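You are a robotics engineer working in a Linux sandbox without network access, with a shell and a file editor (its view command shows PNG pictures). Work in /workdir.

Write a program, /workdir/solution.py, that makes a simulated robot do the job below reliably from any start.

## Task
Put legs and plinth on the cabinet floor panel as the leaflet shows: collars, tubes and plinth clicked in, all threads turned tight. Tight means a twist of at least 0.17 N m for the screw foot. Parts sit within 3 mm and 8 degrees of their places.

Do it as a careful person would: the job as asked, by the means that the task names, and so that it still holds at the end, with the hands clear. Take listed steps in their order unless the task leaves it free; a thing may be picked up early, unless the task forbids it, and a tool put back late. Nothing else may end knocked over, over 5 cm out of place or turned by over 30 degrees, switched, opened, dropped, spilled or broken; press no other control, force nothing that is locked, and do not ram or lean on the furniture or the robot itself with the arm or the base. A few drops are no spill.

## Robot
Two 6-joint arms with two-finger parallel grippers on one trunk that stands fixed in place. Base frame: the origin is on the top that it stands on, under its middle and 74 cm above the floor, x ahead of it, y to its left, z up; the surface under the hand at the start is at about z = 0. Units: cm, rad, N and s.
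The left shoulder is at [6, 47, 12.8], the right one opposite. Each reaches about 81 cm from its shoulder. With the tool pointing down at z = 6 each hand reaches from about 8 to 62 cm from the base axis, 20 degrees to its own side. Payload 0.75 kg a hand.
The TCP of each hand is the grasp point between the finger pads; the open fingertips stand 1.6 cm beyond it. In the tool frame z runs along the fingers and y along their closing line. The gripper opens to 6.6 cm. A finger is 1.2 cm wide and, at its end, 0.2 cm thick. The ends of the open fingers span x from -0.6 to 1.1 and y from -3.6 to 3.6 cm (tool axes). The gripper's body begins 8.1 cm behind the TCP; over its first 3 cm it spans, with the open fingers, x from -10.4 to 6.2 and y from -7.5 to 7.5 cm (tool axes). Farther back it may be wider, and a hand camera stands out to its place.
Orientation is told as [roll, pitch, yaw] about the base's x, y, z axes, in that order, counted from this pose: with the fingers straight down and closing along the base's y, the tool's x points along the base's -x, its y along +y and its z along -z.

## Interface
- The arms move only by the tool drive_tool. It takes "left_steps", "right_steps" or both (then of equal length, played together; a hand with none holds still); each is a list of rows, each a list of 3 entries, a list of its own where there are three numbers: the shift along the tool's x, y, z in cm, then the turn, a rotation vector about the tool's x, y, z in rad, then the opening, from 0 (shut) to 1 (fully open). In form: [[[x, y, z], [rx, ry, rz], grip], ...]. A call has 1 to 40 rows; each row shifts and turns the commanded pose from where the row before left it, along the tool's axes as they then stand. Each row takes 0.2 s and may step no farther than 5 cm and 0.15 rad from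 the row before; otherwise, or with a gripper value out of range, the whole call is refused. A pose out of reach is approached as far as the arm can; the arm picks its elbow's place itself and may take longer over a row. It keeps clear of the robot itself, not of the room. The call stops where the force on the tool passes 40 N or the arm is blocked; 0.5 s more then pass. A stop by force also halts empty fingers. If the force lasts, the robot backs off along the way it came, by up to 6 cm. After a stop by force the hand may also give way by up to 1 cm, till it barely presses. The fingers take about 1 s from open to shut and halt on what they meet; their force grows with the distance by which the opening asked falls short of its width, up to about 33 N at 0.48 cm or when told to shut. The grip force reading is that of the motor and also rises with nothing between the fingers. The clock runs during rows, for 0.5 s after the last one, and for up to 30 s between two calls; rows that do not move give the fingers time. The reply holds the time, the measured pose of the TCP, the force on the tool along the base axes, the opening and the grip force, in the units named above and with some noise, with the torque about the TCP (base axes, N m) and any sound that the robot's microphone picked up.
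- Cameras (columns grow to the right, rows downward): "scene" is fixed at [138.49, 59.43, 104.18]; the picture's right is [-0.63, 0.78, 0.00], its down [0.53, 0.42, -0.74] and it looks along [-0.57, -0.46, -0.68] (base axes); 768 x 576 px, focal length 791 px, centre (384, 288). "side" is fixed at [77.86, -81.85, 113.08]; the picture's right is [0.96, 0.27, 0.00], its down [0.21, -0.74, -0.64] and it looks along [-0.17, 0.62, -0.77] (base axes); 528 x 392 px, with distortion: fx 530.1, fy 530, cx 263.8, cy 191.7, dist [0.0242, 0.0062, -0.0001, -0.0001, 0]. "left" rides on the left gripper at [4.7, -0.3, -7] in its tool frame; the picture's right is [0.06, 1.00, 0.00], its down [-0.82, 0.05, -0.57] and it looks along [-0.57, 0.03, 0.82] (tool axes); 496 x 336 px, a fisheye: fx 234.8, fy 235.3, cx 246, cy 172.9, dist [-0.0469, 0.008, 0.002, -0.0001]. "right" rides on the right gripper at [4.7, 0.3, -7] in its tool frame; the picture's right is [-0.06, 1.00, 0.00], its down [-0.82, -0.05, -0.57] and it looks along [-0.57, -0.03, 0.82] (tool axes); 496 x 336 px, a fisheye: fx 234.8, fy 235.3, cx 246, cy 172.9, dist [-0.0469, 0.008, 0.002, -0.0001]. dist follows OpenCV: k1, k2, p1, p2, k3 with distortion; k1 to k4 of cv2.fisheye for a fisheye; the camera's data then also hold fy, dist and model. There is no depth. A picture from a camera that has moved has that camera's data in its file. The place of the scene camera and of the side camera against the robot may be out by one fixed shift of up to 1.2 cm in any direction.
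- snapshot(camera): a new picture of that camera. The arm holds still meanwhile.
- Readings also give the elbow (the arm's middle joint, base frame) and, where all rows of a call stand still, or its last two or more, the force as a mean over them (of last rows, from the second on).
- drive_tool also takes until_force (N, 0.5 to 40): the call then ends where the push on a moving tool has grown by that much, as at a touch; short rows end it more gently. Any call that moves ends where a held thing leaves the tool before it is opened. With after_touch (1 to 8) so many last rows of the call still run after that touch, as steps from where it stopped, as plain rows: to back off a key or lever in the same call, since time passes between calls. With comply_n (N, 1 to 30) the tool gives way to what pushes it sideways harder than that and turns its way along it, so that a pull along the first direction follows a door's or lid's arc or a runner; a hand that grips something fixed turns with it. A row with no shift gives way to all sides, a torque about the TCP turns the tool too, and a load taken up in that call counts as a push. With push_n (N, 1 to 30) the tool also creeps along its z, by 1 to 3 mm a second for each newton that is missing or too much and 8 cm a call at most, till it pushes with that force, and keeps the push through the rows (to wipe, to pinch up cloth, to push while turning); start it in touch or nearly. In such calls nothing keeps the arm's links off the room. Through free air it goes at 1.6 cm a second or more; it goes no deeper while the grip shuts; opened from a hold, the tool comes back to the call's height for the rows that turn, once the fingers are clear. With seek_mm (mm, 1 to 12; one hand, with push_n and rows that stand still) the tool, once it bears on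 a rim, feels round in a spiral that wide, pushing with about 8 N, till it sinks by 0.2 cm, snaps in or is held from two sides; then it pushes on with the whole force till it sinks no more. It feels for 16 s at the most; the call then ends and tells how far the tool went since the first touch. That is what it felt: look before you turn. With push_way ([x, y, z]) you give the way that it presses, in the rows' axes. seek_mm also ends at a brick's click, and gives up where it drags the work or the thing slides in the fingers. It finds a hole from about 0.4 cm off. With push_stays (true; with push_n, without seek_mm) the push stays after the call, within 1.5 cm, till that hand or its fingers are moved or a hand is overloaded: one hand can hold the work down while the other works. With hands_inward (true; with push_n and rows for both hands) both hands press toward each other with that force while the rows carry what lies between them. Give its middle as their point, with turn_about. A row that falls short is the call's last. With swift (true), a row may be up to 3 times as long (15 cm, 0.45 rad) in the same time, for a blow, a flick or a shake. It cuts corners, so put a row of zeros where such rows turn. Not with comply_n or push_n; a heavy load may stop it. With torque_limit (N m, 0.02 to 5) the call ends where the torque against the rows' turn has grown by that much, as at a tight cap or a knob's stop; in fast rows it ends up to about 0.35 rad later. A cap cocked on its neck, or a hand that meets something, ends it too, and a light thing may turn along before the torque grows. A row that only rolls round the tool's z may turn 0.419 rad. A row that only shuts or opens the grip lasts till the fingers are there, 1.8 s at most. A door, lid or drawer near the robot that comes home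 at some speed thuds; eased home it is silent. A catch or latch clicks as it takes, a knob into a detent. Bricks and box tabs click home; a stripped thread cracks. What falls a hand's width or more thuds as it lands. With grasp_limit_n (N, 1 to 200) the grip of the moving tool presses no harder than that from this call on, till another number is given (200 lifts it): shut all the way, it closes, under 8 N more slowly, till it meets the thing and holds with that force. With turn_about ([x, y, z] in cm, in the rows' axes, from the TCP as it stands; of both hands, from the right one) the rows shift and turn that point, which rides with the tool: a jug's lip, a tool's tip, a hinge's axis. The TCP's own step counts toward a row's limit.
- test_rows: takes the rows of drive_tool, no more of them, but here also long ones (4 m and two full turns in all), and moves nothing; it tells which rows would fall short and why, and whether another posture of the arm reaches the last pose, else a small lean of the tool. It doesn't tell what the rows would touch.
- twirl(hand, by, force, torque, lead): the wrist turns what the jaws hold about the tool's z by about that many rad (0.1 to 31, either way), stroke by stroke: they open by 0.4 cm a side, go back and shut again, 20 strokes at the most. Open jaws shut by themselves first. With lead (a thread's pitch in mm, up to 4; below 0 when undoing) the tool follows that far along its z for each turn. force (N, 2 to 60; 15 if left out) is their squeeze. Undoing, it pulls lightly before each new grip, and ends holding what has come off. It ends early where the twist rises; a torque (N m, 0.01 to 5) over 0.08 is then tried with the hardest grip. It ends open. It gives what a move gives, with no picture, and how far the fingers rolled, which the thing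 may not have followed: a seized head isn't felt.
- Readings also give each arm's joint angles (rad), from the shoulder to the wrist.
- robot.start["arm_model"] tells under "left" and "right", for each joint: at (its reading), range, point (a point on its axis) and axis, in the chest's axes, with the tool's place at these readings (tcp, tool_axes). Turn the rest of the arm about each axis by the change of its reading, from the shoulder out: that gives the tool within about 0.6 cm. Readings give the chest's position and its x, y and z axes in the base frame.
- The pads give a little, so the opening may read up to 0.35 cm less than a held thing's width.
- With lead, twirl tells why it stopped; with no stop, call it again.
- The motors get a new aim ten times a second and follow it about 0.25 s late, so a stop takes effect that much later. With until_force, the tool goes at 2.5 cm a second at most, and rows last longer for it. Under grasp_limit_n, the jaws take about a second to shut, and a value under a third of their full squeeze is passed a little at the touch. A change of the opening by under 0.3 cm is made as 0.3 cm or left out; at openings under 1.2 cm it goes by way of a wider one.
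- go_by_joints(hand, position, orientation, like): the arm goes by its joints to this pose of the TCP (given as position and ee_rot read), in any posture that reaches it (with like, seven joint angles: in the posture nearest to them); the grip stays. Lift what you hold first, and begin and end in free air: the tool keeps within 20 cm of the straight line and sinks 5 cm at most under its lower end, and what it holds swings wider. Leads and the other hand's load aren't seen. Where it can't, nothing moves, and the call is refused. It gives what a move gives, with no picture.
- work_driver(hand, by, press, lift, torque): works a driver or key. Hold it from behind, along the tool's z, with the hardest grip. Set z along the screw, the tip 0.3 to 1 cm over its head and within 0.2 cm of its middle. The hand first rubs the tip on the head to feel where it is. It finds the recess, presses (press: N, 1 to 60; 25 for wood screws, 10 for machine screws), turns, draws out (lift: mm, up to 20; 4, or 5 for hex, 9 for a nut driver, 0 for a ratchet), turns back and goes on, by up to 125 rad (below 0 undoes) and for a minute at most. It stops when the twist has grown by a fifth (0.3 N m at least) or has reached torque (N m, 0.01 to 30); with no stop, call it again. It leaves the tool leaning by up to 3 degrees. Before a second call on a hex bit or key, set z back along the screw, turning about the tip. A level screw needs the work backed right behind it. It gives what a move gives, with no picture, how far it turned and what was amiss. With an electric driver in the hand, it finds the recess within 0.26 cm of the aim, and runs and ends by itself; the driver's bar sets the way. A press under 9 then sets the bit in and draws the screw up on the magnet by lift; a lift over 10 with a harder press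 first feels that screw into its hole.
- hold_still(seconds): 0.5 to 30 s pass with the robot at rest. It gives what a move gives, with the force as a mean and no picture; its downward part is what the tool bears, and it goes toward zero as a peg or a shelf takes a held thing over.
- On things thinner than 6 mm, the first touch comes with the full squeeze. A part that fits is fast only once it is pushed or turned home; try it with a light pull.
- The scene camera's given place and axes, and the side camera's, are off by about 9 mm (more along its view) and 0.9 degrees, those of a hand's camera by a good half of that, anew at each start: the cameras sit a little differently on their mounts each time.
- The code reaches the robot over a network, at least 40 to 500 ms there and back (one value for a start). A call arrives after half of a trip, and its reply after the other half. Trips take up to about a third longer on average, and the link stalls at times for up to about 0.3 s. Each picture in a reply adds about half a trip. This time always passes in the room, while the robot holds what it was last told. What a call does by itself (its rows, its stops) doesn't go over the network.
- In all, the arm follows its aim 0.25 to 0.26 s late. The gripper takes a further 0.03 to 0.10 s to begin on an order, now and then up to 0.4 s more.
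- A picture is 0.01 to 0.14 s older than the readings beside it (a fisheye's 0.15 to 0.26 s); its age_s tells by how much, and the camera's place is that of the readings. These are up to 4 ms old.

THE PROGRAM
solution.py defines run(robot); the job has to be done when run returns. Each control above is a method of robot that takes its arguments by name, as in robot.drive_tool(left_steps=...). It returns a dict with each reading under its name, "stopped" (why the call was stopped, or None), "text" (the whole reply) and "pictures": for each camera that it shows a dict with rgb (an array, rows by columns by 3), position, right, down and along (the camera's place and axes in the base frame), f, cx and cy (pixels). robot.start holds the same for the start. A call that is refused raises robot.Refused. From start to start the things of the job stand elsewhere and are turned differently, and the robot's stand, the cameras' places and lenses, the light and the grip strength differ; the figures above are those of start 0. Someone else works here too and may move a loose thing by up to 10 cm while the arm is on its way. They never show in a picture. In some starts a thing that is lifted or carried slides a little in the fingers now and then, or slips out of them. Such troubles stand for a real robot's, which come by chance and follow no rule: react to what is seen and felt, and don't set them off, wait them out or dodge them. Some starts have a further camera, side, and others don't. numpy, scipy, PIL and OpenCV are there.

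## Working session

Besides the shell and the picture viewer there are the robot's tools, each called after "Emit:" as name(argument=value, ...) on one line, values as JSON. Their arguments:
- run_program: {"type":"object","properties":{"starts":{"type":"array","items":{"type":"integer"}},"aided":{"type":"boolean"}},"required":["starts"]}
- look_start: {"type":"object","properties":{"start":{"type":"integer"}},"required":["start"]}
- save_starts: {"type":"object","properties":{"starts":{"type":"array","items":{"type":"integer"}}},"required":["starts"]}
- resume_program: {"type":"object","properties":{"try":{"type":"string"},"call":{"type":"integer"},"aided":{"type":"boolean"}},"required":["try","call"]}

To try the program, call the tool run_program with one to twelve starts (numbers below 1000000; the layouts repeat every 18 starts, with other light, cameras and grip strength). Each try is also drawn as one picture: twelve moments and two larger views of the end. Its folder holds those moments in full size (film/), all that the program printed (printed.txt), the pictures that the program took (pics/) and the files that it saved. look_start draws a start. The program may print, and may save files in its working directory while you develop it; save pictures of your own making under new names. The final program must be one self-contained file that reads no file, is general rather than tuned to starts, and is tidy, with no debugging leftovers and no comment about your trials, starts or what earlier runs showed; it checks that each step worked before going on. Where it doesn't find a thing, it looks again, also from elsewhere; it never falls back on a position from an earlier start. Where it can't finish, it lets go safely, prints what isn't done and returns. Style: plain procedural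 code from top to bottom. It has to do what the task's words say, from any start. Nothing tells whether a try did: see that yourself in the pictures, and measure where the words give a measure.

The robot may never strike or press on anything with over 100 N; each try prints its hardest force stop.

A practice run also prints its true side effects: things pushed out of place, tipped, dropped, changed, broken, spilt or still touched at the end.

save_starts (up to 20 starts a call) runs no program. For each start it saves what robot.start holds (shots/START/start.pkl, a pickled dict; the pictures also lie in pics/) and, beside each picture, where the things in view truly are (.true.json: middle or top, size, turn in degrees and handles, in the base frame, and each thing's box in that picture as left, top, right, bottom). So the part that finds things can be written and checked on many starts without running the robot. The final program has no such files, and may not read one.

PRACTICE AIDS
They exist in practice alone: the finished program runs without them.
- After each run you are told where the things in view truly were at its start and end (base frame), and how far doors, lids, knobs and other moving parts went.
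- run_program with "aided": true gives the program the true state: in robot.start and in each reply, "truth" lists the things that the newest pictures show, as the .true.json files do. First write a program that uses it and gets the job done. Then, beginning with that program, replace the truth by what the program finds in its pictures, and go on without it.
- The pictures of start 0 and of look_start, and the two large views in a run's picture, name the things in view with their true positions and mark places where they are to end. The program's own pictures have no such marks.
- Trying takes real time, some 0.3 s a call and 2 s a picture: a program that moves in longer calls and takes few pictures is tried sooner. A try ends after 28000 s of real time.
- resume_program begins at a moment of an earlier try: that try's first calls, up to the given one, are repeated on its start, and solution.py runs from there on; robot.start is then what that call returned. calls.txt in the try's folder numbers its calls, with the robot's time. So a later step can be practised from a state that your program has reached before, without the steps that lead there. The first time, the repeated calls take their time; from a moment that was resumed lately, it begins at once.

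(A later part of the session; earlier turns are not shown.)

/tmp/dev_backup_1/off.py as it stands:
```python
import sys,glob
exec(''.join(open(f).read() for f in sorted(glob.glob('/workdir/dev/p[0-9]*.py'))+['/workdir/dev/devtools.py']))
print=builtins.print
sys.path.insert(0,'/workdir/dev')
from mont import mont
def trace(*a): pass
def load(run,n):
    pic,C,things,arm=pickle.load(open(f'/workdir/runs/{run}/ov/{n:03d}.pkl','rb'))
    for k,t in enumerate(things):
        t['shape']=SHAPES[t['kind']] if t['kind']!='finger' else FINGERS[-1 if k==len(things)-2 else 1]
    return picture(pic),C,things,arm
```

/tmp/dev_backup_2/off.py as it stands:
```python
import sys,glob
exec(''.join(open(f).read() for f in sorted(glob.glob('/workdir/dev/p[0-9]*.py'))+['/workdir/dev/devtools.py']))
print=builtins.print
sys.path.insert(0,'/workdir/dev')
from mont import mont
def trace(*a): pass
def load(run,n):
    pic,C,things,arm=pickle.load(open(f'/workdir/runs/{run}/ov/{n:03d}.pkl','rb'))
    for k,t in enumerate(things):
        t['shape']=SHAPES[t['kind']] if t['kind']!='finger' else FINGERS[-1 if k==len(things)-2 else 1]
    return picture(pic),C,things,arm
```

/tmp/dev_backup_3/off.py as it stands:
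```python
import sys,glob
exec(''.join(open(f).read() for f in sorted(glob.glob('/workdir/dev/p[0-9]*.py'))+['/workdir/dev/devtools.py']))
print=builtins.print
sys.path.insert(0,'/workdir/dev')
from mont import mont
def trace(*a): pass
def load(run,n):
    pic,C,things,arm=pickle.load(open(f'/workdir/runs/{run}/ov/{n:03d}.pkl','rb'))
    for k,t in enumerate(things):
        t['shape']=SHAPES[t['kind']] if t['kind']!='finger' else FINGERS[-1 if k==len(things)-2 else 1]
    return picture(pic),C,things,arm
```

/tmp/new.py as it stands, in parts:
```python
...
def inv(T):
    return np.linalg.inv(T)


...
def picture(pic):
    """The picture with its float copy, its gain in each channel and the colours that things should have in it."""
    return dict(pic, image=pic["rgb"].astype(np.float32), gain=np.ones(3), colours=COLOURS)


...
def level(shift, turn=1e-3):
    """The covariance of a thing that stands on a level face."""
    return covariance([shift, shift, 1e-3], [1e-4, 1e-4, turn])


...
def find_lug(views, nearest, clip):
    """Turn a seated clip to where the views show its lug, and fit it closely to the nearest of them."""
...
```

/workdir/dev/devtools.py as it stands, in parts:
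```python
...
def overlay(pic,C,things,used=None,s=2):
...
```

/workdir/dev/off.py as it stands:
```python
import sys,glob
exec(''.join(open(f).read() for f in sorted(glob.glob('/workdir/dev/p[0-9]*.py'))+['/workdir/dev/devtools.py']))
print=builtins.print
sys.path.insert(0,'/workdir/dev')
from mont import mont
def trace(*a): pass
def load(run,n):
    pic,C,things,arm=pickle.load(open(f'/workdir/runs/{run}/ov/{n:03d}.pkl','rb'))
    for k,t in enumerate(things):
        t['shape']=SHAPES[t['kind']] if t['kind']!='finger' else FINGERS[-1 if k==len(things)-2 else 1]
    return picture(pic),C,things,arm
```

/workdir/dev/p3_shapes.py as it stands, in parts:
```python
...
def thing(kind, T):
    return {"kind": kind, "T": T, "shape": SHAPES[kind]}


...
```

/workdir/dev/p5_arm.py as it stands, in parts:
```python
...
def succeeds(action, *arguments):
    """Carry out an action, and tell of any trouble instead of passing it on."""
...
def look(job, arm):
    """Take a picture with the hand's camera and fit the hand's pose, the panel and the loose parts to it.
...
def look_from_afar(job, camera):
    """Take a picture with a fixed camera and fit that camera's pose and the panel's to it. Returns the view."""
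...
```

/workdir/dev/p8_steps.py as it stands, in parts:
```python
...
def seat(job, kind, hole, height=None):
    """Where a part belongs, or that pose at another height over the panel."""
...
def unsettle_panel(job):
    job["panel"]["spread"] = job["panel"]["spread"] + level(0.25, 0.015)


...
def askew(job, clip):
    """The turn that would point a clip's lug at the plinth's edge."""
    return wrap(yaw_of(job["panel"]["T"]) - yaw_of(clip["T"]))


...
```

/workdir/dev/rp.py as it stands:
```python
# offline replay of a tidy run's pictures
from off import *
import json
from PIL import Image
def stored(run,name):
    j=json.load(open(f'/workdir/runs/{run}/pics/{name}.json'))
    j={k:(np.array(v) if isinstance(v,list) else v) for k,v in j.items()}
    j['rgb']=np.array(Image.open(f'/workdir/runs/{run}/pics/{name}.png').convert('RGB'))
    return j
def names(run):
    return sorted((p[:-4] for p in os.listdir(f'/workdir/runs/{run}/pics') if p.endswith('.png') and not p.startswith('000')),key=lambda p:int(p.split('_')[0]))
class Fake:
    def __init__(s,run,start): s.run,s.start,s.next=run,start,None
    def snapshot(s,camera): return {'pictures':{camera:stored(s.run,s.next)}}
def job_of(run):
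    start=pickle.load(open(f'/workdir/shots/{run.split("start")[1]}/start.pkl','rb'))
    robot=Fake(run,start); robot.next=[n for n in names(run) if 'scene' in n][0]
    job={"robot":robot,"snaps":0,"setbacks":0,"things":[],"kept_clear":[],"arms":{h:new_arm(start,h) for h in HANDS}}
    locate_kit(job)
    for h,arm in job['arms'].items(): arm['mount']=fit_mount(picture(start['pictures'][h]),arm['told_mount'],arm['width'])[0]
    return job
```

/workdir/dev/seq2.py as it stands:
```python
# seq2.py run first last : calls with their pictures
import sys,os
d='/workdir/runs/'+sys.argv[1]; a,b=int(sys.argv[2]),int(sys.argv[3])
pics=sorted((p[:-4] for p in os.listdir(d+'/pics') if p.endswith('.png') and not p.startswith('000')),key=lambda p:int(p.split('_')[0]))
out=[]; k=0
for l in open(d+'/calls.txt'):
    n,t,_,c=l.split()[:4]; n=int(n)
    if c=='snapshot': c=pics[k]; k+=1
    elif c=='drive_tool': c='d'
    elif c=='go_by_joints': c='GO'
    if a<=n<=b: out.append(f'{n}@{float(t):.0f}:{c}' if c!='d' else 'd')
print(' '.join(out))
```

Emit:
run_program(starts=[9012,9002,12601,12603,12605,12607,12609,12611,12612,12614,12615,12616])

```text
start 9012: the program ran to its end; ended at 2319 s after 889 calls; force stops 1, the hardest at 40 N; side effects: none; picture: runs/047_start9012/film.png
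truly, at the start (base frame, cm): plinth clip middle [63.5, 31.7, 1.7], turned 90.0 degrees; plinth clip middle [63.5, 40.7, 1.7], turned 90.0 degrees; leg collar middle [66.7, -20.5, 2.6], turned 90.0 degrees; leg tube middle [66.7, -29.5, 5.0], turned 90.0 degrees; screw foot middle [52.5, 31.7, 3.0], turned 90.0 degrees; leg collar middle [58.9, -29.5, 2.6], turned 90.0 degrees; leg tube middle [58.9, -20.5, 5.0], turned 90.0 degrees; screw foot middle [43.8, 31.7, 3.0], turned 90.0 degrees; leg collar middle [51.1, -20.5, 2.6], turned 90.0 degrees; leg tube middle [51.1, -29.5, 5.0], turned 90.0 degrees; screw foot middle [52.5, 40.7, 3.0], turned 90.0 degrees; leg collar middle [43.3, -29.5, 2.6], turned 90.0 degrees; leg tube middle [43.3, -20.5, 5.0], turned 90.0 degrees; screw foot middle [43.8, 40.7, 3.0], turned 90.0 degrees; plinth middle [42.9, 5.5, 5.5], turned 90.0 degrees; leg leaflet middle [22.9, 2.3, 13.3], turned 89.0 degrees
truly, at the end (base frame, cm): plinth clip middle [54.1, -8.3, 5.9], turned 87.0 degrees; plinth clip middle [54.8, 18.7, 5.9], turned 89.0 degrees; leg collar middle [55.8, 18.6, 3.4], turned 170.0 degrees; leg tube middle [65.3, 18.3, 7.2], turned 163.0 degrees; screw foot middle [55.8, 18.6, 10.6], turned 81.0 degrees; leg collar middle [64.5, -8.6, 3.4], turned 133.0 degrees; leg tube middle [64.5, -8.6, 7.2], turned 118.0 degrees; screw foot middle [65.3, 18.3, 10.6], turned 80.0 degrees; leg collar middle [55.0, -8.3, 3.4], turned 95.0 degrees; leg tube middle [55.0, -8.3, 7.2], turned 103.0 degrees; screw foot middle [64.5, -8.6, 10.6], turned 15.0 degrees; leg collar middle [65.3, 18.3, 3.4], turned 117.0 degrees; leg tube middle [55.8, 18.6, 7.2], turned 106.0 degrees; screw foot middle [55.0, -8.3, 10.6], turned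 28.0 degrees; plinth middle [50.8, 5.3, 7.3], turned 89.0 degrees; grey kit board middle [55.1, 5.5, 1.6], turned 90.0 degrees
The collar 4 has clicked in.
The collar 3 has clicked in.
The collar 2 has clicked in.
The collar 1 has clicked in.
The tube 4 has clicked in.
The tube 2 has clicked in.
The tube 3 has clicked in.
The tube 1 has clicked in.
The clip 1 is on its tube.
The clip 3 is on its tube.
The foot 2 is down and tight, at a twist of 0.28 N m or more.
The foot 1 is down and tight, at a twist of 0.30 N m or more.
The foot 4 is down and tight, at a twist of 0.44 N m or more.
The foot 3 is down and tight, at a twist of 0.48 N m or more.
The plinth has clicked in.
Legs and plinth are fitted.

start 9002: the program ran to its end; ended at 2138 s after 968 calls; force stops 2, the hardest at 40 N; side effects: none; picture: runs/047_start9002/film.png
truly, at the start (base frame, cm): plinth clip middle [63.5, 31.7, 1.7], turned 90.0 degrees; plinth clip middle [63.5, 40.7, 1.7], turned 90.0 degrees; leg collar middle [66.7, -20.5, 2.6], turned 90.0 degrees; leg tube middle [66.7, -29.5, 5.0], turned 90.0 degrees; screw foot middle [52.5, 31.7, 3.0], turned 90.0 degrees; leg collar middle [58.9, -29.5, 2.6], turned 90.0 degrees; leg tube middle [58.9, -20.5, 5.0], turned 90.0 degrees; screw foot middle [43.8, 31.7, 3.0], turned 90.0 degrees; leg collar middle [51.1, -20.5, 2.6], turned 90.0 degrees; leg tube middle [51.1, -29.5, 5.0], turned 90.0 degrees; screw foot middle [52.5, 40.7, 3.0], turned 90.0 degrees; leg collar middle [43.3, -29.5, 2.6], turned 90.0 degrees; leg tube middle [43.3, -20.5, 5.0], turned 90.0 degrees; screw foot middle [43.8, 40.7, 3.0], turned 90.0 degrees; plinth middle [42.9, 5.5, 5.5], turned 90.0 degrees; leg leaflet middle [17.2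, 2.1, 13.3], turned 88.0 degrees
truly, at the end (base frame, cm): plinth clip middle [54.2, 18.5, 5.9], turned 87.0 degrees; plinth clip middle [53.2, -8.4, 5.9], turned 88.0 degrees; leg collar middle [55.2, 18.5, 3.4], turned 153.0 degrees; leg tube middle [64.7, 18.1, 7.2], turned 164.0 degrees; screw foot middle [55.2, 18.5, 10.6], turned 24.0 degrees; leg collar middle [63.6, -8.9, 3.4], turned 126.0 degrees; leg tube middle [63.6, -8.9, 7.2], turned 78.0 degrees; screw foot middle [64.7, 18.1, 10.6], turned 67.0 degrees; leg collar middle [54.1, -8.5, 3.4], turned 95.0 degrees; leg tube middle [54.1, -8.5, 7.2], turned 102.0 degrees; screw foot middle [54.1, -8.5, 10.6], turned 120.0 degrees; leg collar middle [64.7, 18.1, 3.4], turned 110.0 degrees; leg tube middle [55.2, 18.5, 7.2], turned 158.0 degrees; screw foot middle [63.6, -8.9, 10.6], turned 48.0 degrees; plinth middle [50.1, 5.2, 7.3], turned 88.0 degrees; grey kit board middle [55.1, 5.5, 1.6], turned 90.0 degrees
The collar 4 has clicked in.
The collar 3 has clicked in.
The collar 2 has clicked in.
The collar 1 has clicked in.
The tube 4 has clicked in.
The tube 2 has clicked in.
The tube 3 has clicked in.
The tube 1 has clicked in.
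The clip 1 is on its tube.
The clip 3 is on its tube.
The foot 2 is down and tight, at a twist of 0.31 N m or more.
The foot 1 is down and tight, at a twist of 0.28 N m or more.
The foot 4 is down and tight, at a twist of 0.42 N m or more.
The foot 3 is down and tight, at a twist of 0.41 N m or more.
The plinth has clicked in.
Legs and plinth are fitted.

start 12601: the program ran to its end; ended at 2174 s after 1013 calls; force stops 1, the hardest at 40 N; side effects: none; picture: runs/047_start12601/film.png
truly, at the start (base frame, cm): plinth clip middle [63.5, 31.7, 1.7], turned 90.0 degrees; plinth clip middle [63.5, 40.7, 1.7], turned 90.0 degrees; leg collar middle [66.7, -20.5, 2.6], turned 90.0 degrees; leg tube middle [66.7, -29.5, 5.0], turned 90.0 degrees; screw foot middle [52.5, 31.7, 3.0], turned 90.0 degrees; leg collar middle [58.9, -29.5, 2.6], turned 90.0 degrees; leg tube middle [58.9, -20.5, 5.0], turned 90.0 degrees; screw foot middle [43.8, 31.7, 3.0], turned 90.0 degrees; leg collar middle [51.1, -20.5, 2.6], turned 90.0 degrees; leg tube middle [51.1, -29.5, 5.0], turned 90.0 degrees; screw foot middle [52.5, 40.7, 3.0], turned 90.0 degrees; leg collar middle [43.3, -29.5, 2.6], turned 90.0 degrees; leg tube middle [43.3, -20.5, 5.0], turned 90.0 degrees; screw foot middle [43.8, 40.7, 3.0], turned 90.0 degrees; plinth middle [42.9, 5.5, 5.5], turned 90.0 degrees; leg leaflet middle [22.1, 3.2, 13.3], turned 86.0 degrees
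truly, at the end (base frame, cm): plinth clip middle [53.8, -8.4, 5.9], turned 90.0 degrees; plinth clip middle [54.6, 18.5, 5.9], turned 89.0 degrees; leg collar middle [55.6, 18.5, 3.4], turned 149.0 degrees; leg tube middle [65.1, 18.2, 7.2], turned 165.0 degrees; screw foot middle [55.6, 18.5, 10.6], turned 16.0 degrees; leg collar middle [64.3, -8.8, 3.4], turned 134.0 degrees; leg tube middle [64.3, -8.8, 7.2], turned 65.0 degrees; screw foot middle [65.1, 18.2, 10.6], turned 50.0 degrees; leg collar middle [54.8, -8.5, 3.4], turned 100.0 degrees; leg tube middle [54.8, -8.5, 7.2], turned 104.0 degrees; screw foot middle [54.8, -8.5, 10.6], turned -63.0 degrees; leg collar middle [65.1, 18.2, 3.4], turned 119.0 degrees; leg tube middle [55.6, 18.5, 7.2], turned 158.0 degrees; screw foot middle [64.3, -8.8, 10.6], turned 72.0 degrees; plinth middle [50.6, 5.1, 7.3], turned 88.0 degrees; grey kit board middle [55.1, 5.5, 1.6], turned 90.0 degrees
The collar 4 has clicked in.
The collar 3 has clicked in.
The collar 2 has clicked in.
Setback: a collar is not where it was seen.
The collar 1 has clicked in.
The tube 4 has clicked in.
The tube 2 has clicked in.
The tube 3 has clicked in.
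The tube 1 has clicked in.
The clip 1 is on its tube.
The clip 3 is on its tube.
The foot 2 is down and tight, at a twist of 0.41 N m or more.
The foot 1 is down and tight, at a twist of 0.30 N m or more.
The foot 4 is down and tight, at a twist of 0.41 N m or more.
The foot 3 is down and tight, at a twist of 0.41 N m or more.
The plinth has clicked in.
Legs and plinth are fitted.

start 12603: the program ran to its end; ended at 2108 s after 884 calls; force stops 1, the hardest at 40 N; side effects: none; picture: runs/047_start12603/film.png
truly, at the start (base frame, cm): plinth clip middle [63.5, 31.7, 1.7], turned 90.0 degrees; plinth clip middle [63.5, 40.7, 1.7], turned 90.0 degrees; leg collar middle [66.7, -20.5, 2.6], turned 90.0 degrees; leg tube middle [66.7, -29.5, 5.0], turned 90.0 degrees; screw foot middle [52.5, 31.7, 3.0], turned 90.0 degrees; leg collar middle [58.9, -29.5, 2.6], turned 90.0 degrees; leg tube middle [58.9, -20.5, 5.0], turned 90.0 degrees; screw foot middle [43.8, 31.7, 3.0], turned 90.0 degrees; leg collar middle [51.1, -20.5, 2.6], turned 90.0 degrees; leg tube middle [51.1, -29.5, 5.0], turned 90.0 degrees; screw foot middle [52.5, 40.7, 3.0], turned 90.0 degrees; leg collar middle [43.3, -29.5, 2.6], turned 90.0 degrees; leg tube middle [43.3, -20.5, 5.0], turned 90.0 degrees; screw foot middle [43.8, 40.7, 3.0], turned 90.0 degrees; plinth middle [42.9, 5.5, 5.5], turned 90.0 degrees
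truly, at the end (base frame, cm): plinth clip middle [54.5, 18.8, 5.9], turned 89.0 degrees; plinth clip middle [53.9, -8.2, 5.9], turned 89.0 degrees; leg collar middle [55.5, 18.8, 3.4], turned 150.0 degrees; leg tube middle [65.0, 18.5, 7.2], turned 164.0 degrees; screw foot middle [65.0, 18.5, 10.6], turned 62.0 degrees; leg collar middle [64.4, -8.5, 3.4], turned 126.0 degrees; leg tube middle [64.4, -8.5, 7.2], turned 72.0 degrees; screw foot middle [55.5, 18.8, 10.6], turned 95.0 degrees; leg collar middle [54.9, -8.2, 3.4], turned 95.0 degrees; leg tube middle [54.9, -8.2, 7.2], turned 103.0 degrees; screw foot middle [54.9, -8.2, 10.6], turned 50.0 degrees; leg collar middle [65.0, 18.5, 3.4], turned 111.0 degrees; leg tube middle [55.5, 18.8, 7.2], turned 114.0 degrees; screw foot middle [64.4, -8.5, 10.6], turned 70.0 degrees; plinth middle [50.6, 5.4, 7.3], turned 89.0 degrees; grey kit board middle [55.1, 5.5, 1.6], turned 90.0 degrees
The collar 4 has clicked in.
The collar 3 has clicked in.
The collar 2 has clicked in.
The collar 1 has clicked in.
The tube 4 has clicked in.
The tube 2 has clicked in.
The tube 3 has clicked in.
The tube 1 has clicked in.
The clip 1 is on its tube.
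The clip 3 is on its tube.
The foot 2 is down and tight, at a twist of 0.39 N m or more.
The foot 1 is down and tight, at a twist of 0.33 N m or more.
The foot 4 is down and tight, at a twist of 0.53 N m or more.
The foot 3 is down and tight, at a twist of 0.35 N m or more.
The plinth has clicked in.
Legs and plinth are fitted.

start 12605: the program ran to its end; ended at 2047 s after 936 calls; force stops 0; side effects: none; picture: runs/047_start12605/film.png
truly, at the start (base frame, cm): plinth clip middle [63.5, 31.7, 1.7], turned 90.0 degrees; plinth clip middle [63.5, 40.7, 1.7], turned 90.0 degrees; leg collar middle [66.7, -20.5, 2.6], turned 90.0 degrees; leg tube middle [66.7, -29.5, 5.0], turned 90.0 degrees; screw foot middle [52.5, 31.7, 3.0], turned 90.0 degrees; leg collar middle [58.9, -29.5, 2.6], turned 90.0 degrees; leg tube middle [58.9, -20.5, 5.0], turned 90.0 degrees; screw foot middle [43.8, 31.7, 3.0], turned 90.0 degrees; leg collar middle [51.1, -20.5, 2.6], turned 90.0 degrees; leg tube middle [51.1, -29.5, 5.0], turned 90.0 degrees; screw foot middle [52.5, 40.7, 3.0], turned 90.0 degrees; leg collar middle [43.3, -29.5, 2.6], turned 90.0 degrees; leg tube middle [43.3, -20.5, 5.0], turned 90.0 degrees; screw foot middle [43.8, 40.7, 3.0], turned 90.0 degrees; plinth middle [42.9, 5.5, 5.5], turned 90.0 degrees; leg leaflet middle [17.6, 2.4, 13.3], turned 88.0 degrees
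truly, at the end (base frame, cm): plinth clip middle [54.2, 18.8, 5.9], turned 88.0 degrees; plinth clip middle [53.7, -8.2, 5.9], turned 87.0 degrees; leg collar middle [55.2, 18.7, 3.4], turned 156.0 degrees; leg tube middle [64.7, 18.5, 7.2], turned 165.0 degrees; screw foot middle [55.2, 18.7, 10.6], turned 11.0 degrees; leg collar middle [64.2, -8.5, 3.4], turned 126.0 degrees; leg tube middle [64.2, -8.5, 7.2], turned 74.0 degrees; screw foot middle [64.7, 18.5, 10.6], turned 126.0 degrees; leg collar middle [54.7, -8.3, 3.4], turned 96.0 degrees; leg tube middle [54.7, -8.3, 7.2], turned 103.0 degrees; screw foot middle [54.7, -8.3, 10.6], turned 47.0 degrees; leg collar middle [64.7, 18.5, 3.4], turned 118.0 degrees; leg tube middle [55.2, 18.7, 7.2], turned 156.0 degrees; screw foot middle [64.2, -8.5, 10.6], turned 111.0 degrees; plinth middle [50.3, 5.4, 7.3], turned 90.0 degrees; grey kit board middle [55.0, 5.5, 1.6], turned 90.0 degrees
The collar 4 has clicked in.
The collar 3 has clicked in.
The collar 2 has clicked in.
The collar 1 has clicked in.
The tube 4 has clicked in.
The tube 2 has clicked in.
The tube 3 has clicked in.
The tube 1 has clicked in.
The clip 1 is on its tube.
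The clip 3 is on its tube.
The foot 2 is down and tight, at a twist of 0.24 N m or more.
The foot 1 is down and tight, at a twist of 0.32 N m or more.
The foot 4 is down and tight, at a twist of 0.40 N m or more.
The foot 3 is down and tight, at a twist of 0.38 N m or more.
The plinth has clicked in.
Legs and plinth are fitted.

start 12607: the program ran to its end; ended at 2264 s after 990 calls; force stops 1, the hardest at 40 N; side effects: none; picture: runs/047_start12607/film.png
truly, at the start (base frame, cm): plinth clip middle [63.5, 31.7, 1.7], turned 90.0 degrees; plinth clip middle [63.5, 40.7, 1.7], turned 90.0 degrees; leg collar middle [66.7, -20.5, 2.6], turned 90.0 degrees; leg tube middle [66.7, -29.5, 5.0], turned 90.0 degrees; screw foot middle [52.5, 31.7, 3.0], turned 90.0 degrees; leg collar middle [58.9, -29.5, 2.6], turned 90.0 degrees; leg tube middle [58.9, -20.5, 5.0], turned 90.0 degrees; screw foot middle [43.8, 31.7, 3.0], turned 90.0 degrees; leg collar middle [51.1, -20.5, 2.6], turned 90.0 degrees; leg tube middle [51.1, -29.5, 5.0], turned 90.0 degrees; screw foot middle [52.5, 40.7, 3.0], turned 90.0 degrees; leg collar middle [43.3, -29.5, 2.6], turned 90.0 degrees; leg tube middle [43.3, -20.5, 5.0], turned 90.0 degrees; screw foot middle [43.8, 40.7, 3.0], turned 90.0 degrees; plinth middle [42.9, 5.5, 5.5], turned 90.0 degrees; leg leaflet middle [20.1, 9.1, 13.3], turned 94.0 degrees
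truly, at the end (base frame, cm): plinth clip middle [54.3, 18.7, 5.9], turned 87.0 degrees; plinth clip middle [54.0, -8.3, 5.9], turned 88.0 degrees; leg collar middle [55.4, 18.6, 3.4], turned 164.0 degrees; leg tube middle [64.9, 18.5, 7.2], turned 165.0 degrees; screw foot middle [55.4, 18.6, 10.6], turned 74.0 degrees; leg collar middle [64.4, -8.5, 3.4], turned 128.0 degrees; leg tube middle [64.4, -8.5, 7.2], turned 134.0 degrees; screw foot middle [64.9, 18.5, 10.6], turned 125.0 degrees; leg collar middle [54.9, -8.3, 3.4], turned 97.0 degrees; leg tube middle [54.9, -8.3, 7.2], turned 105.0 degrees; screw foot middle [54.9, -8.3, 10.6], turned 96.0 degrees; leg collar middle [64.9, 18.5, 3.4], turned 112.0 degrees; leg tube middle [55.4, 18.6, 7.2], turned 158.0 degrees; screw foot middle [64.4, -8.5, 10.6], turned 61.0 degrees; plinth middle [50.5, 5.2, 7.3], turned 90.0 degrees; leg leaflet middle [20.1, 9.1, 13.3], turned 94.0 degrees
The collar 4 has clicked in.
The collar 3 has clicked in.
The collar 2 has clicked in.
The collar 1 has clicked in.
The tube 4 has clicked in.
The tube 2 has clicked in.
The tube 3 has clicked in.
The tube 1 has clicked in.
The clip 1 is on its tube.
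The clip 3 is on its tube.
The foot 2 is down and tight, at a twist of 0.30 N m or more.
The foot 1 is down and tight, at a twist of 0.32 N m or more.
The foot 4 is down and tight, at a twist of 0.28 N m or more.
The foot 3 is down and tight, at a twist of 0.34 N m or more.
The plinth has clicked in.
Legs and plinth are fitted.

start 12609: the program ran to its end; ended at 2441 s after 1090 calls; force stops 0; side effects: none; picture: runs/047_start12609/film.png
truly, at the start (base frame, cm): plinth clip middle [63.5, 31.7, 1.7], turned 90.0 degrees; plinth clip middle [63.5, 40.7, 1.7], turned 90.0 degrees; leg collar middle [66.7, -20.5, 2.6], turned 90.0 degrees; leg tube middle [66.7, -29.5, 5.0], turned 90.0 degrees; screw foot middle [52.5, 31.7, 3.0], turned 90.0 degrees; leg collar middle [58.9, -29.5, 2.6], turned 90.0 degrees; leg tube middle [58.9, -20.5, 5.0], turned 90.0 degrees; screw foot middle [43.8, 31.7, 3.0], turned 90.0 degrees; leg collar middle [51.1, -20.5, 2.6], turned 90.0 degrees; leg tube middle [51.1, -29.5, 5.0], turned 90.0 degrees; screw foot middle [52.5, 40.7, 3.0], turned 90.0 degrees; leg collar middle [43.3, -29.5, 2.6], turned 90.0 degrees; leg tube middle [43.3, -20.5, 5.0], turned 90.0 degrees; screw foot middle [43.8, 40.7, 3.0], turned 90.0 degrees; plinth middle [42.9, 5.5, 5.5], turned 90.0 degrees; leg leaflet middle [18.9, 2.9, 13.3], turned 94.0 degrees
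truly, at the end (base frame, cm): plinth clip middle [53.8, 17.3, 5.9], turned 83.0 degrees; plinth clip middle [50.9, -9.5, 5.9], turned 83.0 degrees; leg collar middle [54.8, 17.2, 3.4], turned 158.0 degrees; leg tube middle [64.3, 16.2, 7.2], turned 150.0 degrees; screw foot middle [54.8, 17.2, 10.6], turned -52.0 degrees; leg collar middle [61.2, -10.7, 3.4], turned 119.0 degrees; leg tube middle [61.2, -10.7, 7.2], turned 68.0 degrees; screw foot middle [64.3, 16.2, 10.6], turned 120.0 degrees; leg collar middle [51.8, -9.6, 3.4], turned 89.0 degrees; leg tube middle [51.8, -9.6, 7.2], turned 97.0 degrees; screw foot middle [51.8, -9.6, 10.6], turned 60.0 degrees; leg collar middle [64.3, 16.2, 3.4], turned 111.0 degrees; leg tube middle [54.8, 17.2, 7.2], turned 98.0 degrees; screw foot middle [61.2, -10.7, 10.6], turned 45.0 degrees; plinth middle [48.7, 4.3, 7.3], turned 84.0 degrees; grey kit board middle [55.1, 5.5, 1.6], turned 90.0 degrees
The collar 4 has clicked in.
The collar 3 has clicked in.
The collar 2 has clicked in.
The collar 1 has clicked in.
The tube 4 has clicked in.
The tube 2 has clicked in.
The tube 3 has clicked in.
The tube 1 has clicked in.
The clip 1 is on its tube.
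The clip 3 is on its tube.
The foot 2 is down and tight, at a twist of 0.34 N m or more.
Setback: the fingers miss a foot's rim.
The foot 1 is down and tight, at a twist of 0.37 N m or more.
The foot 4 is down and tight, at a twist of 0.26 N m or more.
The foot 3 is down and tight, at a twist of 0.33 N m or more.
Setback: a plinth is not where it was seen.
Setback: a plinth is not where it was seen.
The plinth has clicked in.
Legs and plinth are fitted.

start 12611: the program ran to its end; ended at 2236 s after 964 calls; force stops 0; side effects: none; picture: runs/047_start12611/film.png
truly, at the start (base frame, cm): plinth clip middle [63.5, 31.7, 1.7], turned 90.0 degrees; plinth clip middle [63.5, 40.7, 1.7], turned 90.0 degrees; leg collar middle [66.7, -20.5, 2.6], turned 90.0 degrees; leg tube middle [66.7, -29.5, 5.0], turned 90.0 degrees; screw foot middle [52.5, 31.7, 3.0], turned 90.0 degrees; leg collar middle [58.9, -29.5, 2.6], turned 90.0 degrees; leg tube middle [58.9, -20.5, 5.0], turned 90.0 degrees; screw foot middle [43.8, 31.7, 3.0], turned 90.0 degrees; leg collar middle [51.1, -20.5, 2.6], turned 90.0 degrees; leg tube middle [51.1, -29.5, 5.0], turned 90.0 degrees; screw foot middle [52.5, 40.7, 3.0], turned 90.0 degrees; leg collar middle [43.3, -29.5, 2.6], turned 90.0 degrees; leg tube middle [43.3, -20.5, 5.0], turned 90.0 degrees; screw foot middle [43.8, 40.7, 3.0], turned 90.0 degrees; plinth middle [42.9, 5.5, 5.5], turned 90.0 degrees; leg leaflet middle [21.6, 5.6, 13.3], turned 92.0 degrees
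truly, at the end (base frame, cm): plinth clip middle [53.8, -8.1, 5.9], turned 87.0 degrees; plinth clip middle [54.9, 18.8, 5.9], turned 89.0 degrees; leg collar middle [55.9, 18.8, 3.4], turned 179.0 degrees; leg tube middle [65.3, 18.4, 7.2], turned 162.0 degrees; screw foot middle [55.9, 18.8, 10.6], turned 79.0 degrees; leg collar middle [64.3, -8.5, 3.4], turned 126.0 degrees; leg tube middle [64.3, -8.5, 7.2], turned 132.0 degrees; screw foot middle [65.3, 18.4, 10.6], turned 124.0 degrees; leg collar middle [54.8, -8.2, 3.4], turned 94.0 degrees; leg tube middle [54.8, -8.2, 7.2], turned 101.0 degrees; screw foot middle [54.8, -8.2, 10.6], turned 41.0 degrees; leg collar middle [65.3, 18.4, 3.4], turned 117.0 degrees; leg tube middle [55.9, 18.8, 7.2], turned 146.0 degrees; screw foot middle [64.3, -8.5, 10.6], turned 73.0 degrees; plinth middle [50.7, 5.5, 7.3], turned 88.0 degrees; leg leaflet middle [21.6, 5.6, 13.3], turned 92.0 degrees
The collar 4 has clicked in.
The collar 3 has clicked in.
The collar 2 has clicked in.
The collar 1 has clicked in.
The tube 4 has clicked in.
The tube 2 has clicked in.
The tube 3 has clicked in.
The tube 1 has clicked in.
The clip 1 is on its tube.
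The clip 3 is on its tube.
The foot 2 is down and tight, at a twist of 0.31 N m or more.
The foot 1 is down and tight, at a twist of 0.31 N m or more.
The foot 4 is down and tight, at a twist of 0.23 N m or more.
The foot 3 is down and tight, at a twist of 0.25 N m or more.
The plinth has clicked in.
Legs and plinth are fitted.

start 12612: the program ran to its end; ended at 2497 s after 1129 calls; force stops 4, the hardest at 42 N; side effects: none; picture: runs/047_start12612/film.png
truly, at the start (base frame, cm): plinth clip middle [63.5, 31.7, 1.7], turned 90.0 degrees; plinth clip middle [63.5, 40.7, 1.7], turned 90.0 degrees; leg collar middle [66.7, -20.5, 2.6], turned 90.0 degrees; leg tube middle [66.7, -29.5, 5.0], turned 90.0 degrees; screw foot middle [52.5, 31.7, 3.0], turned 90.0 degrees; leg collar middle [58.9, -29.5, 2.6], turned 90.0 degrees; leg tube middle [58.9, -20.5, 5.0], turned 90.0 degrees; screw foot middle [43.8, 31.7, 3.0], turned 90.0 degrees; leg collar middle [51.1, -20.5, 2.6], turned 90.0 degrees; leg tube middle [51.1, -29.5, 5.0], turned 90.0 degrees; screw foot middle [52.5, 40.7, 3.0], turned 90.0 degrees; leg collar middle [43.3, -29.5, 2.6], turned 90.0 degrees; leg tube middle [43.3, -20.5, 5.0], turned 90.0 degrees; screw foot middle [43.8, 40.7, 3.0], turned 90.0 degrees; plinth middle [42.9, 5.5, 5.5], turned 90.0 degrees; leg leaflet middle [22.9, 2.3, 13.3], turned 89.0 degrees
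truly, at the end (base frame, cm): plinth clip middle [54.2, 18.7, 5.9], turned 88.0 degrees; plinth clip middle [53.8, -8.3, 5.9], turned 89.0 degrees; leg collar middle [55.2, 18.7, 3.4], turned 158.0 degrees; leg tube middle [64.7, 18.5, 7.2], turned 158.0 degrees; screw foot middle [55.2, 18.7, 10.6], turned 23.0 degrees; leg collar middle [64.2, -8.5, 3.4], turned 127.0 degrees; leg tube middle [64.2, -8.5, 7.2], turned 126.0 degrees; screw foot middle [64.7, 18.5, 10.6], turned 101.0 degrees; leg collar middle [54.7, -8.3, 3.4], turned 95.0 degrees; leg tube middle [54.7, -8.3, 7.2], turned 103.0 degrees; screw foot middle [54.7, -8.3, 10.6], turned -38.0 degrees; leg collar middle [64.7, 18.5, 3.4], turned 117.0 degrees; leg tube middle [55.2, 18.7, 7.2], turned 131.0 degrees; screw foot middle [64.2, -8.5, 10.6], turned 74.0 degrees; plinth middle [50.4, 5.3, 7.3], turned 90.0 degrees; grey kit board middle [55.1, 5.5, 1.6], turned 90.0 degrees
The collar 4 has clicked in.
The collar 3 has clicked in.
The collar 2 has clicked in.
The collar 1 has clicked in.
The tube 4 has clicked in.
The tube 2 has clicked in.
The tube 3 has clicked in.
The tube 1 has clicked in.
The clip 1 is on its tube.
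The clip 3 is on its tube.
The foot 2 is down and tight, at a twist of 0.28 N m or more.
The foot 1 is down and tight, at a twist of 0.25 N m or more.
The foot 4 is down and tight, at a twist of 0.34 N m or more.
The foot 3 is down and tight, at a twist of 0.30 N m or more.
Setback: the plinth does not click in.
The plinth has clicked in.
Legs and plinth are fitted.

start 12614: the program ran to its end; ended at 2119 s after 924 calls; force stops 1, the hardest at 40 N; side effects: none; picture: runs/047_start12614/film.png
truly, at the start (base frame, cm): plinth clip middle [63.5, 31.7, 1.7], turned 90.0 degrees; plinth clip middle [63.5, 40.7, 1.7], turned 90.0 degrees; leg collar middle [66.7, -20.5, 2.6], turned 90.0 degrees; leg tube middle [66.7, -29.5, 5.0], turned 90.0 degrees; screw foot middle [52.5, 31.7, 3.0], turned 90.0 degrees; leg collar middle [58.9, -29.5, 2.6], turned 90.0 degrees; leg tube middle [58.9, -20.5, 5.0], turned 90.0 degrees; screw foot middle [43.8, 31.7, 3.0], turned 90.0 degrees; leg collar middle [51.1, -20.5, 2.6], turned 90.0 degrees; leg tube middle [51.1, -29.5, 5.0], turned 90.0 degrees; screw foot middle [52.5, 40.7, 3.0], turned 90.0 degrees; leg collar middle [43.3, -29.5, 2.6], turned 90.0 degrees; leg tube middle [43.3, -20.5, 5.0], turned 90.0 degrees; screw foot middle [43.8, 40.7, 3.0], turned 90.0 degrees; plinth middle [42.9, 5.5, 5.5], turned 90.0 degrees; leg leaflet middle [20.9, 8.6, 13.3], turned 88.0 degrees
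truly, at the end (base frame, cm): plinth clip middle [54.0, -8.1, 5.9], turned 89.0 degrees; plinth clip middle [54.0, 18.8, 5.9], turned 89.0 degrees; leg collar middle [55.1, 18.8, 3.4], turned 142.0 degrees; leg tube middle [64.6, 18.8, 7.2], turned 167.0 degrees; screw foot middle [55.1, 18.8, 10.6], turned -2.0 degrees; leg collar middle [64.4, -8.2, 3.4], turned 127.0 degrees; leg tube middle [64.4, -8.2, 7.2], turned 82.0 degrees; screw foot middle [64.6, 18.8, 10.6], turned 66.0 degrees; leg collar middle [54.9, -8.1, 3.4], turned 97.0 degrees; leg tube middle [54.9, -8.1, 7.2], turned 105.0 degrees; screw foot middle [54.9, -8.1, 10.6], turned 58.0 degrees; leg collar middle [64.6, 18.8, 3.4], turned 112.0 degrees; leg tube middle [55.1, 18.8, 7.2], turned 162.0 degrees; screw foot middle [64.4, -8.2, 10.6], turned 57.0 degrees; plinth middle [50.4, 5.4, 7.3], turned 90.0 degrees; leg leaflet middle [20.9, 8.6, 13.3], turned 88.0 degrees
The collar 4 has clicked in.
The collar 3 has clicked in.
The collar 2 has clicked in.
The collar 1 has clicked in.
The tube 4 has clicked in.
The tube 2 has clicked in.
The tube 3 has clicked in.
The tube 1 has clicked in.
The clip 1 is on its tube.
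The clip 3 is on its tube.
The foot 2 is down and tight, at a twist of 0.27 N m or more.
The foot 1 is down and tight, at a twist of 0.38 N m or more.
The foot 4 is down and tight, at a twist of 0.43 N m or more.
The foot 3 is down and tight, at a twist of 0.50 N m or more.
The plinth has clicked in.
Legs and plinth are fitted.

start 12615: the program ran to its end; ended at 2028 s after 913 calls; force stops 0; side effects: none; picture: runs/047_start12615/film.png
truly, at the start (base frame, cm): plinth clip middle [63.5, 31.7, 1.7], turned 90.0 degrees; plinth clip middle [63.5, 40.7, 1.7], turned 90.0 degrees; leg collar middle [66.7, -20.5, 2.6], turned 90.0 degrees; leg tube middle [66.7, -29.5, 5.0], turned 90.0 degrees; screw foot middle [52.5, 31.7, 3.0], turned 90.0 degrees; leg collar middle [58.9, -29.5, 2.6], turned 90.0 degrees; leg tube middle [58.9, -20.5, 5.0], turned 90.0 degrees; screw foot middle [43.8, 31.7, 3.0], turned 90.0 degrees; leg collar middle [51.1, -20.5, 2.6], turned 90.0 degrees; leg tube middle [51.1, -29.5, 5.0], turned 90.0 degrees; screw foot middle [52.5, 40.7, 3.0], turned 90.0 degrees; leg collar middle [43.3, -29.5, 2.6], turned 90.0 degrees; leg tube middle [43.3, -20.5, 5.0], turned 90.0 degrees; screw foot middle [43.8, 40.7, 3.0], turned 90.0 degrees; plinth middle [42.9, 5.5, 5.5], turned 90.0 degrees; leg leaflet middle [20.5, 8.5, 13.3], turned 82.0 degrees
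truly, at the end (base frame, cm): plinth clip middle [53.5, -8.6, 5.9], turned 89.0 degrees; plinth clip middle [54.7, 18.3, 5.9], turned 89.0 degrees; leg collar middle [55.7, 18.3, 3.4], turned 149.0 degrees; leg tube middle [65.2, 17.9, 7.2], turned 163.0 degrees; screw foot middle [55.7, 18.3, 10.6], turned 10.0 degrees; leg collar middle [63.9, -9.1, 3.4], turned 127.0 degrees; leg tube middle [63.9, -9.1, 7.2], turned 87.0 degrees; screw foot middle [65.2, 17.9, 10.6], turned 91.0 degrees; leg collar middle [54.4, -8.7, 3.4], turned 95.0 degrees; leg tube middle [54.4, -8.7, 7.2], turned 102.0 degrees; screw foot middle [54.4, -8.7, 10.6], turned 52.0 degrees; leg collar middle [65.2, 17.9, 3.4], turned 110.0 degrees; leg tube middle [55.7, 18.3, 7.2], turned 158.0 degrees; screw foot middle [63.9, -9.1, 10.6], turned 55.0 degrees; plinth middle [50.4, 5.0, 7.3], turned 87.0 degrees; leg leaflet middle [20.5, 8.5, 13.3], turned 82.0 degrees
The collar 4 has clicked in.
The collar 3 has clicked in.
The collar 2 has clicked in.
The collar 1 has clicked in.
The tube 4 has clicked in.
The tube 2 has clicked in.
The tube 3 has clicked in.
The tube 1 has clicked in.
The clip 1 is on its tube.
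The clip 3 is on its tube.
The foot 2 is down and tight, at a twist of 0.23 N m or more.
The foot 1 is down and tight, at a twist of 0.24 N m or more.
The foot 4 is down and tight, at a twist of 0.40 N m or more.
The foot 3 is down and tight, at a twist of 0.40 N m or more.
The plinth has clicked in.
Legs and plinth are fitted.

start 12616: the program ran to its end; ended at 2568 s after 1049 calls; force stops 1, the hardest at 40 N; side effects: none; picture: runs/047_start12616/film.png
truly, at the start (base frame, cm): plinth clip middle [63.5, 31.7, 1.7], turned 90.0 degrees; plinth clip middle [63.5, 40.7, 1.7], turned 90.0 degrees; leg collar middle [66.7, -20.5, 2.6], turned 90.0 degrees; leg tube middle [66.7, -29.5, 5.0], turned 90.0 degrees; screw foot middle [52.5, 31.7, 3.0], turned 90.0 degrees; leg collar middle [58.9, -29.5, 2.6], turned 90.0 degrees; leg tube middle [58.9, -20.5, 5.0], turned 90.0 degrees; screw foot middle [43.8, 31.7, 3.0], turned 90.0 degrees; leg collar middle [51.1, -20.5, 2.6], turned 90.0 degrees; leg tube middle [51.1, -29.5, 5.0], turned 90.0 degrees; screw foot middle [52.5, 40.7, 3.0], turned 90.0 degrees; leg collar middle [43.3, -29.5, 2.6], turned 90.0 degrees; leg tube middle [43.3, -20.5, 5.0], turned 90.0 degrees; screw foot middle [43.8, 40.7, 3.0], turned 90.0 degrees; plinth middle [42.9, 5.5, 5.5], turned 90.0 degrees; leg leaflet middle [19.7, 2.4, 13.3], turned 95.0 degrees
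truly, at the end (base frame, cm): plinth clip middle [54.9, -8.1, 5.9], turned 89.0 degrees; plinth clip middle [54.8, 18.9, 5.9], turned 90.0 degrees; leg collar middle [55.8, 18.9, 3.4], turned 172.0 degrees; leg tube middle [65.3, 18.9, 7.2], turned 159.0 degrees; screw foot middle [55.8, 18.9, 10.6], turned 31.0 degrees; leg collar middle [65.4, -8.1, 3.4], turned 136.0 degrees; leg tube middle [65.4, -8.1, 7.2], turned 112.0 degrees; screw foot middle [65.3, 18.9, 10.6], turned 122.0 degrees; leg collar middle [55.9, -8.1, 3.4], turned 125.0 degrees; leg tube middle [55.9, -8.1, 7.2], turned 106.0 degrees; screw foot middle [55.9, -8.1, 10.6], turned 51.0 degrees; leg collar middle [65.3, 18.9, 3.4], turned 128.0 degrees; leg tube middle [55.8, 18.9, 7.2], turned 153.0 degrees; screw foot middle [65.4, -8.1, 10.6], turned 91.0 degrees; plinth middle [51.3, 5.4, 7.3], turned 90.0 degrees; grey kit board middle [55.1, 5.5, 1.6], turned 90.0 degrees
The collar 4 has clicked in.
The collar 3 has clicked in.
The collar 2 has clicked in.
Setback: a collar is not where it was seen.
The collar 1 has clicked in.
The tube 4 has clicked in.
The tube 2 has clicked in.
The tube 3 has clicked in.
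The tube 1 has clicked in.
The clip 1 is on its tube.
The clip 3 is on its tube.
The foot 2 is down and tight, at a twist of 0.27 N m or more.
The foot 1 is down and tight, at a twist of 0.35 N m or more.
The foot 4 is down and tight, at a twist of 0.35 N m or more.
The foot 3 is down and tight, at a twist of 0.35 N m or more.
Setback: a clip has turned away from the plinth.
Setback: a clip has turned away from the plinth.
Setback: a clip has turned away from the plinth.
Setback: a clip has turned away from the plinth.
Setback: a clip has turned away from the plinth.
Not done: plinth.
```

```bash
cd /workdir; python3 dev/seq2.py 047_start12616 880 1049; echo; python3 dev/seq2.py 047_start12609 880 1090 | tr ' ' '\n' | grep -v '^d$' | tr '\n' ' '
```

```text
880@2211:944_scene 881@2213:GO d 883@2218:947_right d 885@2223:GO d 887@2228:951_left d 889@2236:GO d 891@2240:955_right d 893@2244:957_right d 895@2247:959_right d d d 899@2252:963_right d 901@2255:965_right d d 904@2258:968_right d 906@2262:970_scene 907@2264:GO d 909@2269:973_right d 911@2275:GO d 913@2279:977_left 914@2284:GO d 916@2287:980_left d 918@2290:982_left d 920@2292:984_left d d d d d 926@2301:990_left 927@2302:991_scene d d d d d d d d d d d 939@2321:1003_scene d 941@2327:GO d 943@2332:1007_right d 945@2337:GO d 947@2342:1011_left d d 950@2350:1014_scene 951@2353:1015_scene 952@2355:GO d 954@2358:1018_left d 956@2363:1020_left d 958@2366:GO d 960@2371:1024_right d 962@2375:1026_right d 964@2378:1028_scene 965@2380:1029_scene 966@2382:GO d 968@2386:1032_right d 970@2392:GO d 972@2396:1036_left d d 975@2404:1039_scene 976@2408:1040_scene 977@2410:GO d 979@2413:1043_left d 981@2418:1045_left d 983@2421:GO d 985@2425:1049_right d 987@2430:1051_right d 989@2433:1053_scene 990@2435:1054_scene 991@2437:GO d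 993@2441:1057_right d 995@2446:GO d 997@2451:1061_left d d 1000@2459:1064_scene 1001@2462:1065_scene 1002@2464:GO d 1004@2468:1068_left d 1006@2472:1070_left d 1008@2476:GO d 1010@2480:1074_right d 1012@2484:1076_right d 1014@2488:1078_scene 1015@2489:1079_scene 1016@2491:GO d 1018@2496:1082_right d 1020@2501:GO d 1022@2506:1086_left d d 1025@2514:1089_scene 1026@2517:1090_scene 1027@2519:GO d 1029@2523:1093_left d 1031@2527:1095_left d 1033@2530:GO d 1035@2535:1099_right d 1037@2539:1101_right d 1039@2542:1103_scene 1040@2544:1104_scene 1041@2546:GO d 1043@2550:1107_right d 1045@2556:GO d 1047@2560:1111_left d d

880@1965:941_left 882@1967:943_left 886@1974:947_left 894@1986:GO 896@1989:957_left 899@1994:960_left 904@2011:965_left 908@2026:969_left 911@2040:972_left 914@2054:975_left 917@2068:979_left 920@2082:982_left 923@2097:985_left 926@2111:988_left 929@2126:991_left 933@2143:995_left 936@2148:998_left 939@2154:1001_left 942@2161:1004_left 947@2172:1010_scene 948@2173:1011_scene 949@2175:GO 951@2179:1014_left 953@2184:GO 955@2188:1018_right 956@2193:GO 958@2196:1021_right 960@2199:1023_right 962@2201:1025_right 966@2206:1029_right 970@2210:1033_right 973@2213:1036_right 975@2217:1038_scene 977@2222:GO 979@2226:1042_left 981@2231:GO 983@2235:1046_right 985@2243:GO 987@2247:1050_left 989@2249:1052_left 992@2255:1055_scene 993@2260:1056_scene 994@2262:GO 996@2265:1059_left 998@2269:1061_left 1000@2272:GO 1002@2276:1065_right 1004@2280:1067_right 1006@2283:1069_scene 1007@2284:1070_scene 1008@2286:GO 1010@2290:1073_left 1012@2295:GO 1014@2299:1077_right 1016@2310:GO 1018@2314:1081_left 1020@2316:1083_left 1023@2322:1086_scene 1024@2327:1087_scene 1025@2329:GO 1027@2332:1090_left 1029@2336:1092_left 1031@2339:GO 1033@2343:1096_right 1035@2347:1098_right 1037@2350:1100_scene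 1038@2351:1101_scene 1039@2353:GO 1041@2357:1104_left 1043@2362:GO 1045@2366:1108_right 1047@2377:GO 1049@2381:1112_left 1051@2383:1114_left 1055@2387:1118_left 1061@2395:1124_left 1062@2395:1125_scene 1081@2420:1144_scene 1082@2422:GO 1084@2425:1147_left 1086@2430:GO 1088@2434:1151_right 
```

View /workdir/runs/047_start12616/film.png

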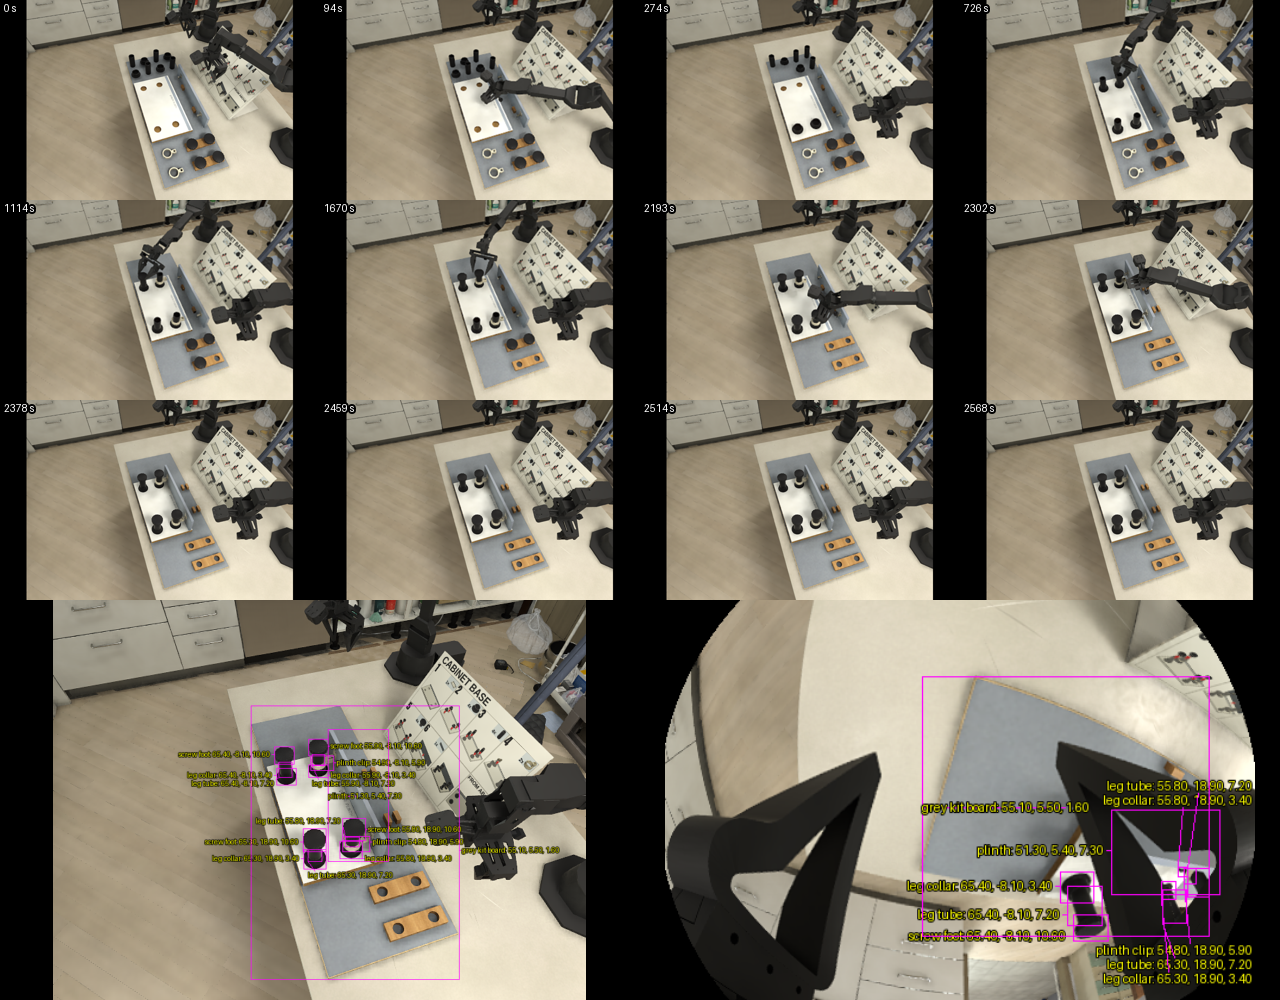

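Emit:
save_starts(starts=[12616,12609,12612])

```text
shots/12616: start.pkl, pics/000_scene.true.json, pics/000_right.true.json, pics/000_left.true.json, pics/000_side.true.json
shots/12609: start.pkl, pics/000_scene.true.json, pics/000_right.true.json, pics/000_left.true.json, pics/000_side.true.json
shots/12612: start.pkl, pics/000_scene.true.json, pics/000_right.true.json, pics/000_left.true.json, pics/000_side.true.json
```

```bash
cd /workdir/dev; cat > t57.py <<'E'
from rp import *
import off,time
def tr(what,arm,*a):
    if what in('lug','dropped?','again?','askew'): print('  ',what,*a)
off.trace=tr; off.print=print
def snap(job,camera): return picture(job['robot'].snapshot(camera)['pictures'][camera])
off.snapshot=snap
def finished(run,plinth=True):
    job=job_of(run); R=job['robot']
    for n in names(run)[2:9]:
        if 'scene' not in n and 'side' not in n: R.next=n; succeeds(look,job,job['arms'][n.split('_')[1]])
    for h in range(4):
        for k in('collar','tube','foot'): job['things'].append(dict(thing(k,seat(job,k,h)),hole=h))
    for h in(0,2): job['things'].append(dict(thing('clip',seat(job,'clip',h)),hole=h))
    if plinth: job['plinth'].update(T=seat(job,'plinth',0),hole=0)
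    return job
def views_of(job,trio):
    R,panel,looks=job['robot'],job['panel'],[]
    panel['spread']=level(1,.04)
    for n in trio:
        R.next=n; cam=n.split('_')[1]
        if cam=='scene': looks.append((look_from_afar(job,'scene'),panel['T']))
        else:
            job['arms'][cam]['width']=6.6; unsettle_panel(job); looks.append((look(job,job['arms'][cam]),panel['T']))
    return [(pic, panel["T"] @ inv(then) @ C, things) for (pic, C, things), then in looks]
if __name__=='__main__':
    job=finished(sys.argv[1]); clips=[t for t in job['things'] if t['kind']=='clip']
    for trio in eval(sys.argv[2]):
        views=views_of(job,trio)
        before=[cv2.resize(overlay(*v),(744,504)) for v in views[1:]]
        for clip,v in zip(clips,views[1:]): find_lug(views,v,clip)
        print([round(np.degrees(askew(job,c)),1) for c in clips])
    cv2.imwrite('/tmp/v.png',np.vstack([np.hstack(before),np.hstack([cv2.resize(overlay(*v),(744,504)) for v in views[1:]])]))
E
python3 t57.py 047_start12616 "[('1029_scene','1032_right','1036_left'),('1003_scene','1007_right','1011_left')]"
```

```text
   lug 0 280 0.18 0.17
   lug 2 250 0.26 0.07
[np.float64(1.1), np.float64(2.1)]
   lug 0 240 0.21 0.16
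   lug 2 250 0.25 0.12
[np.float64(1.3), np.float64(2.5)]
```

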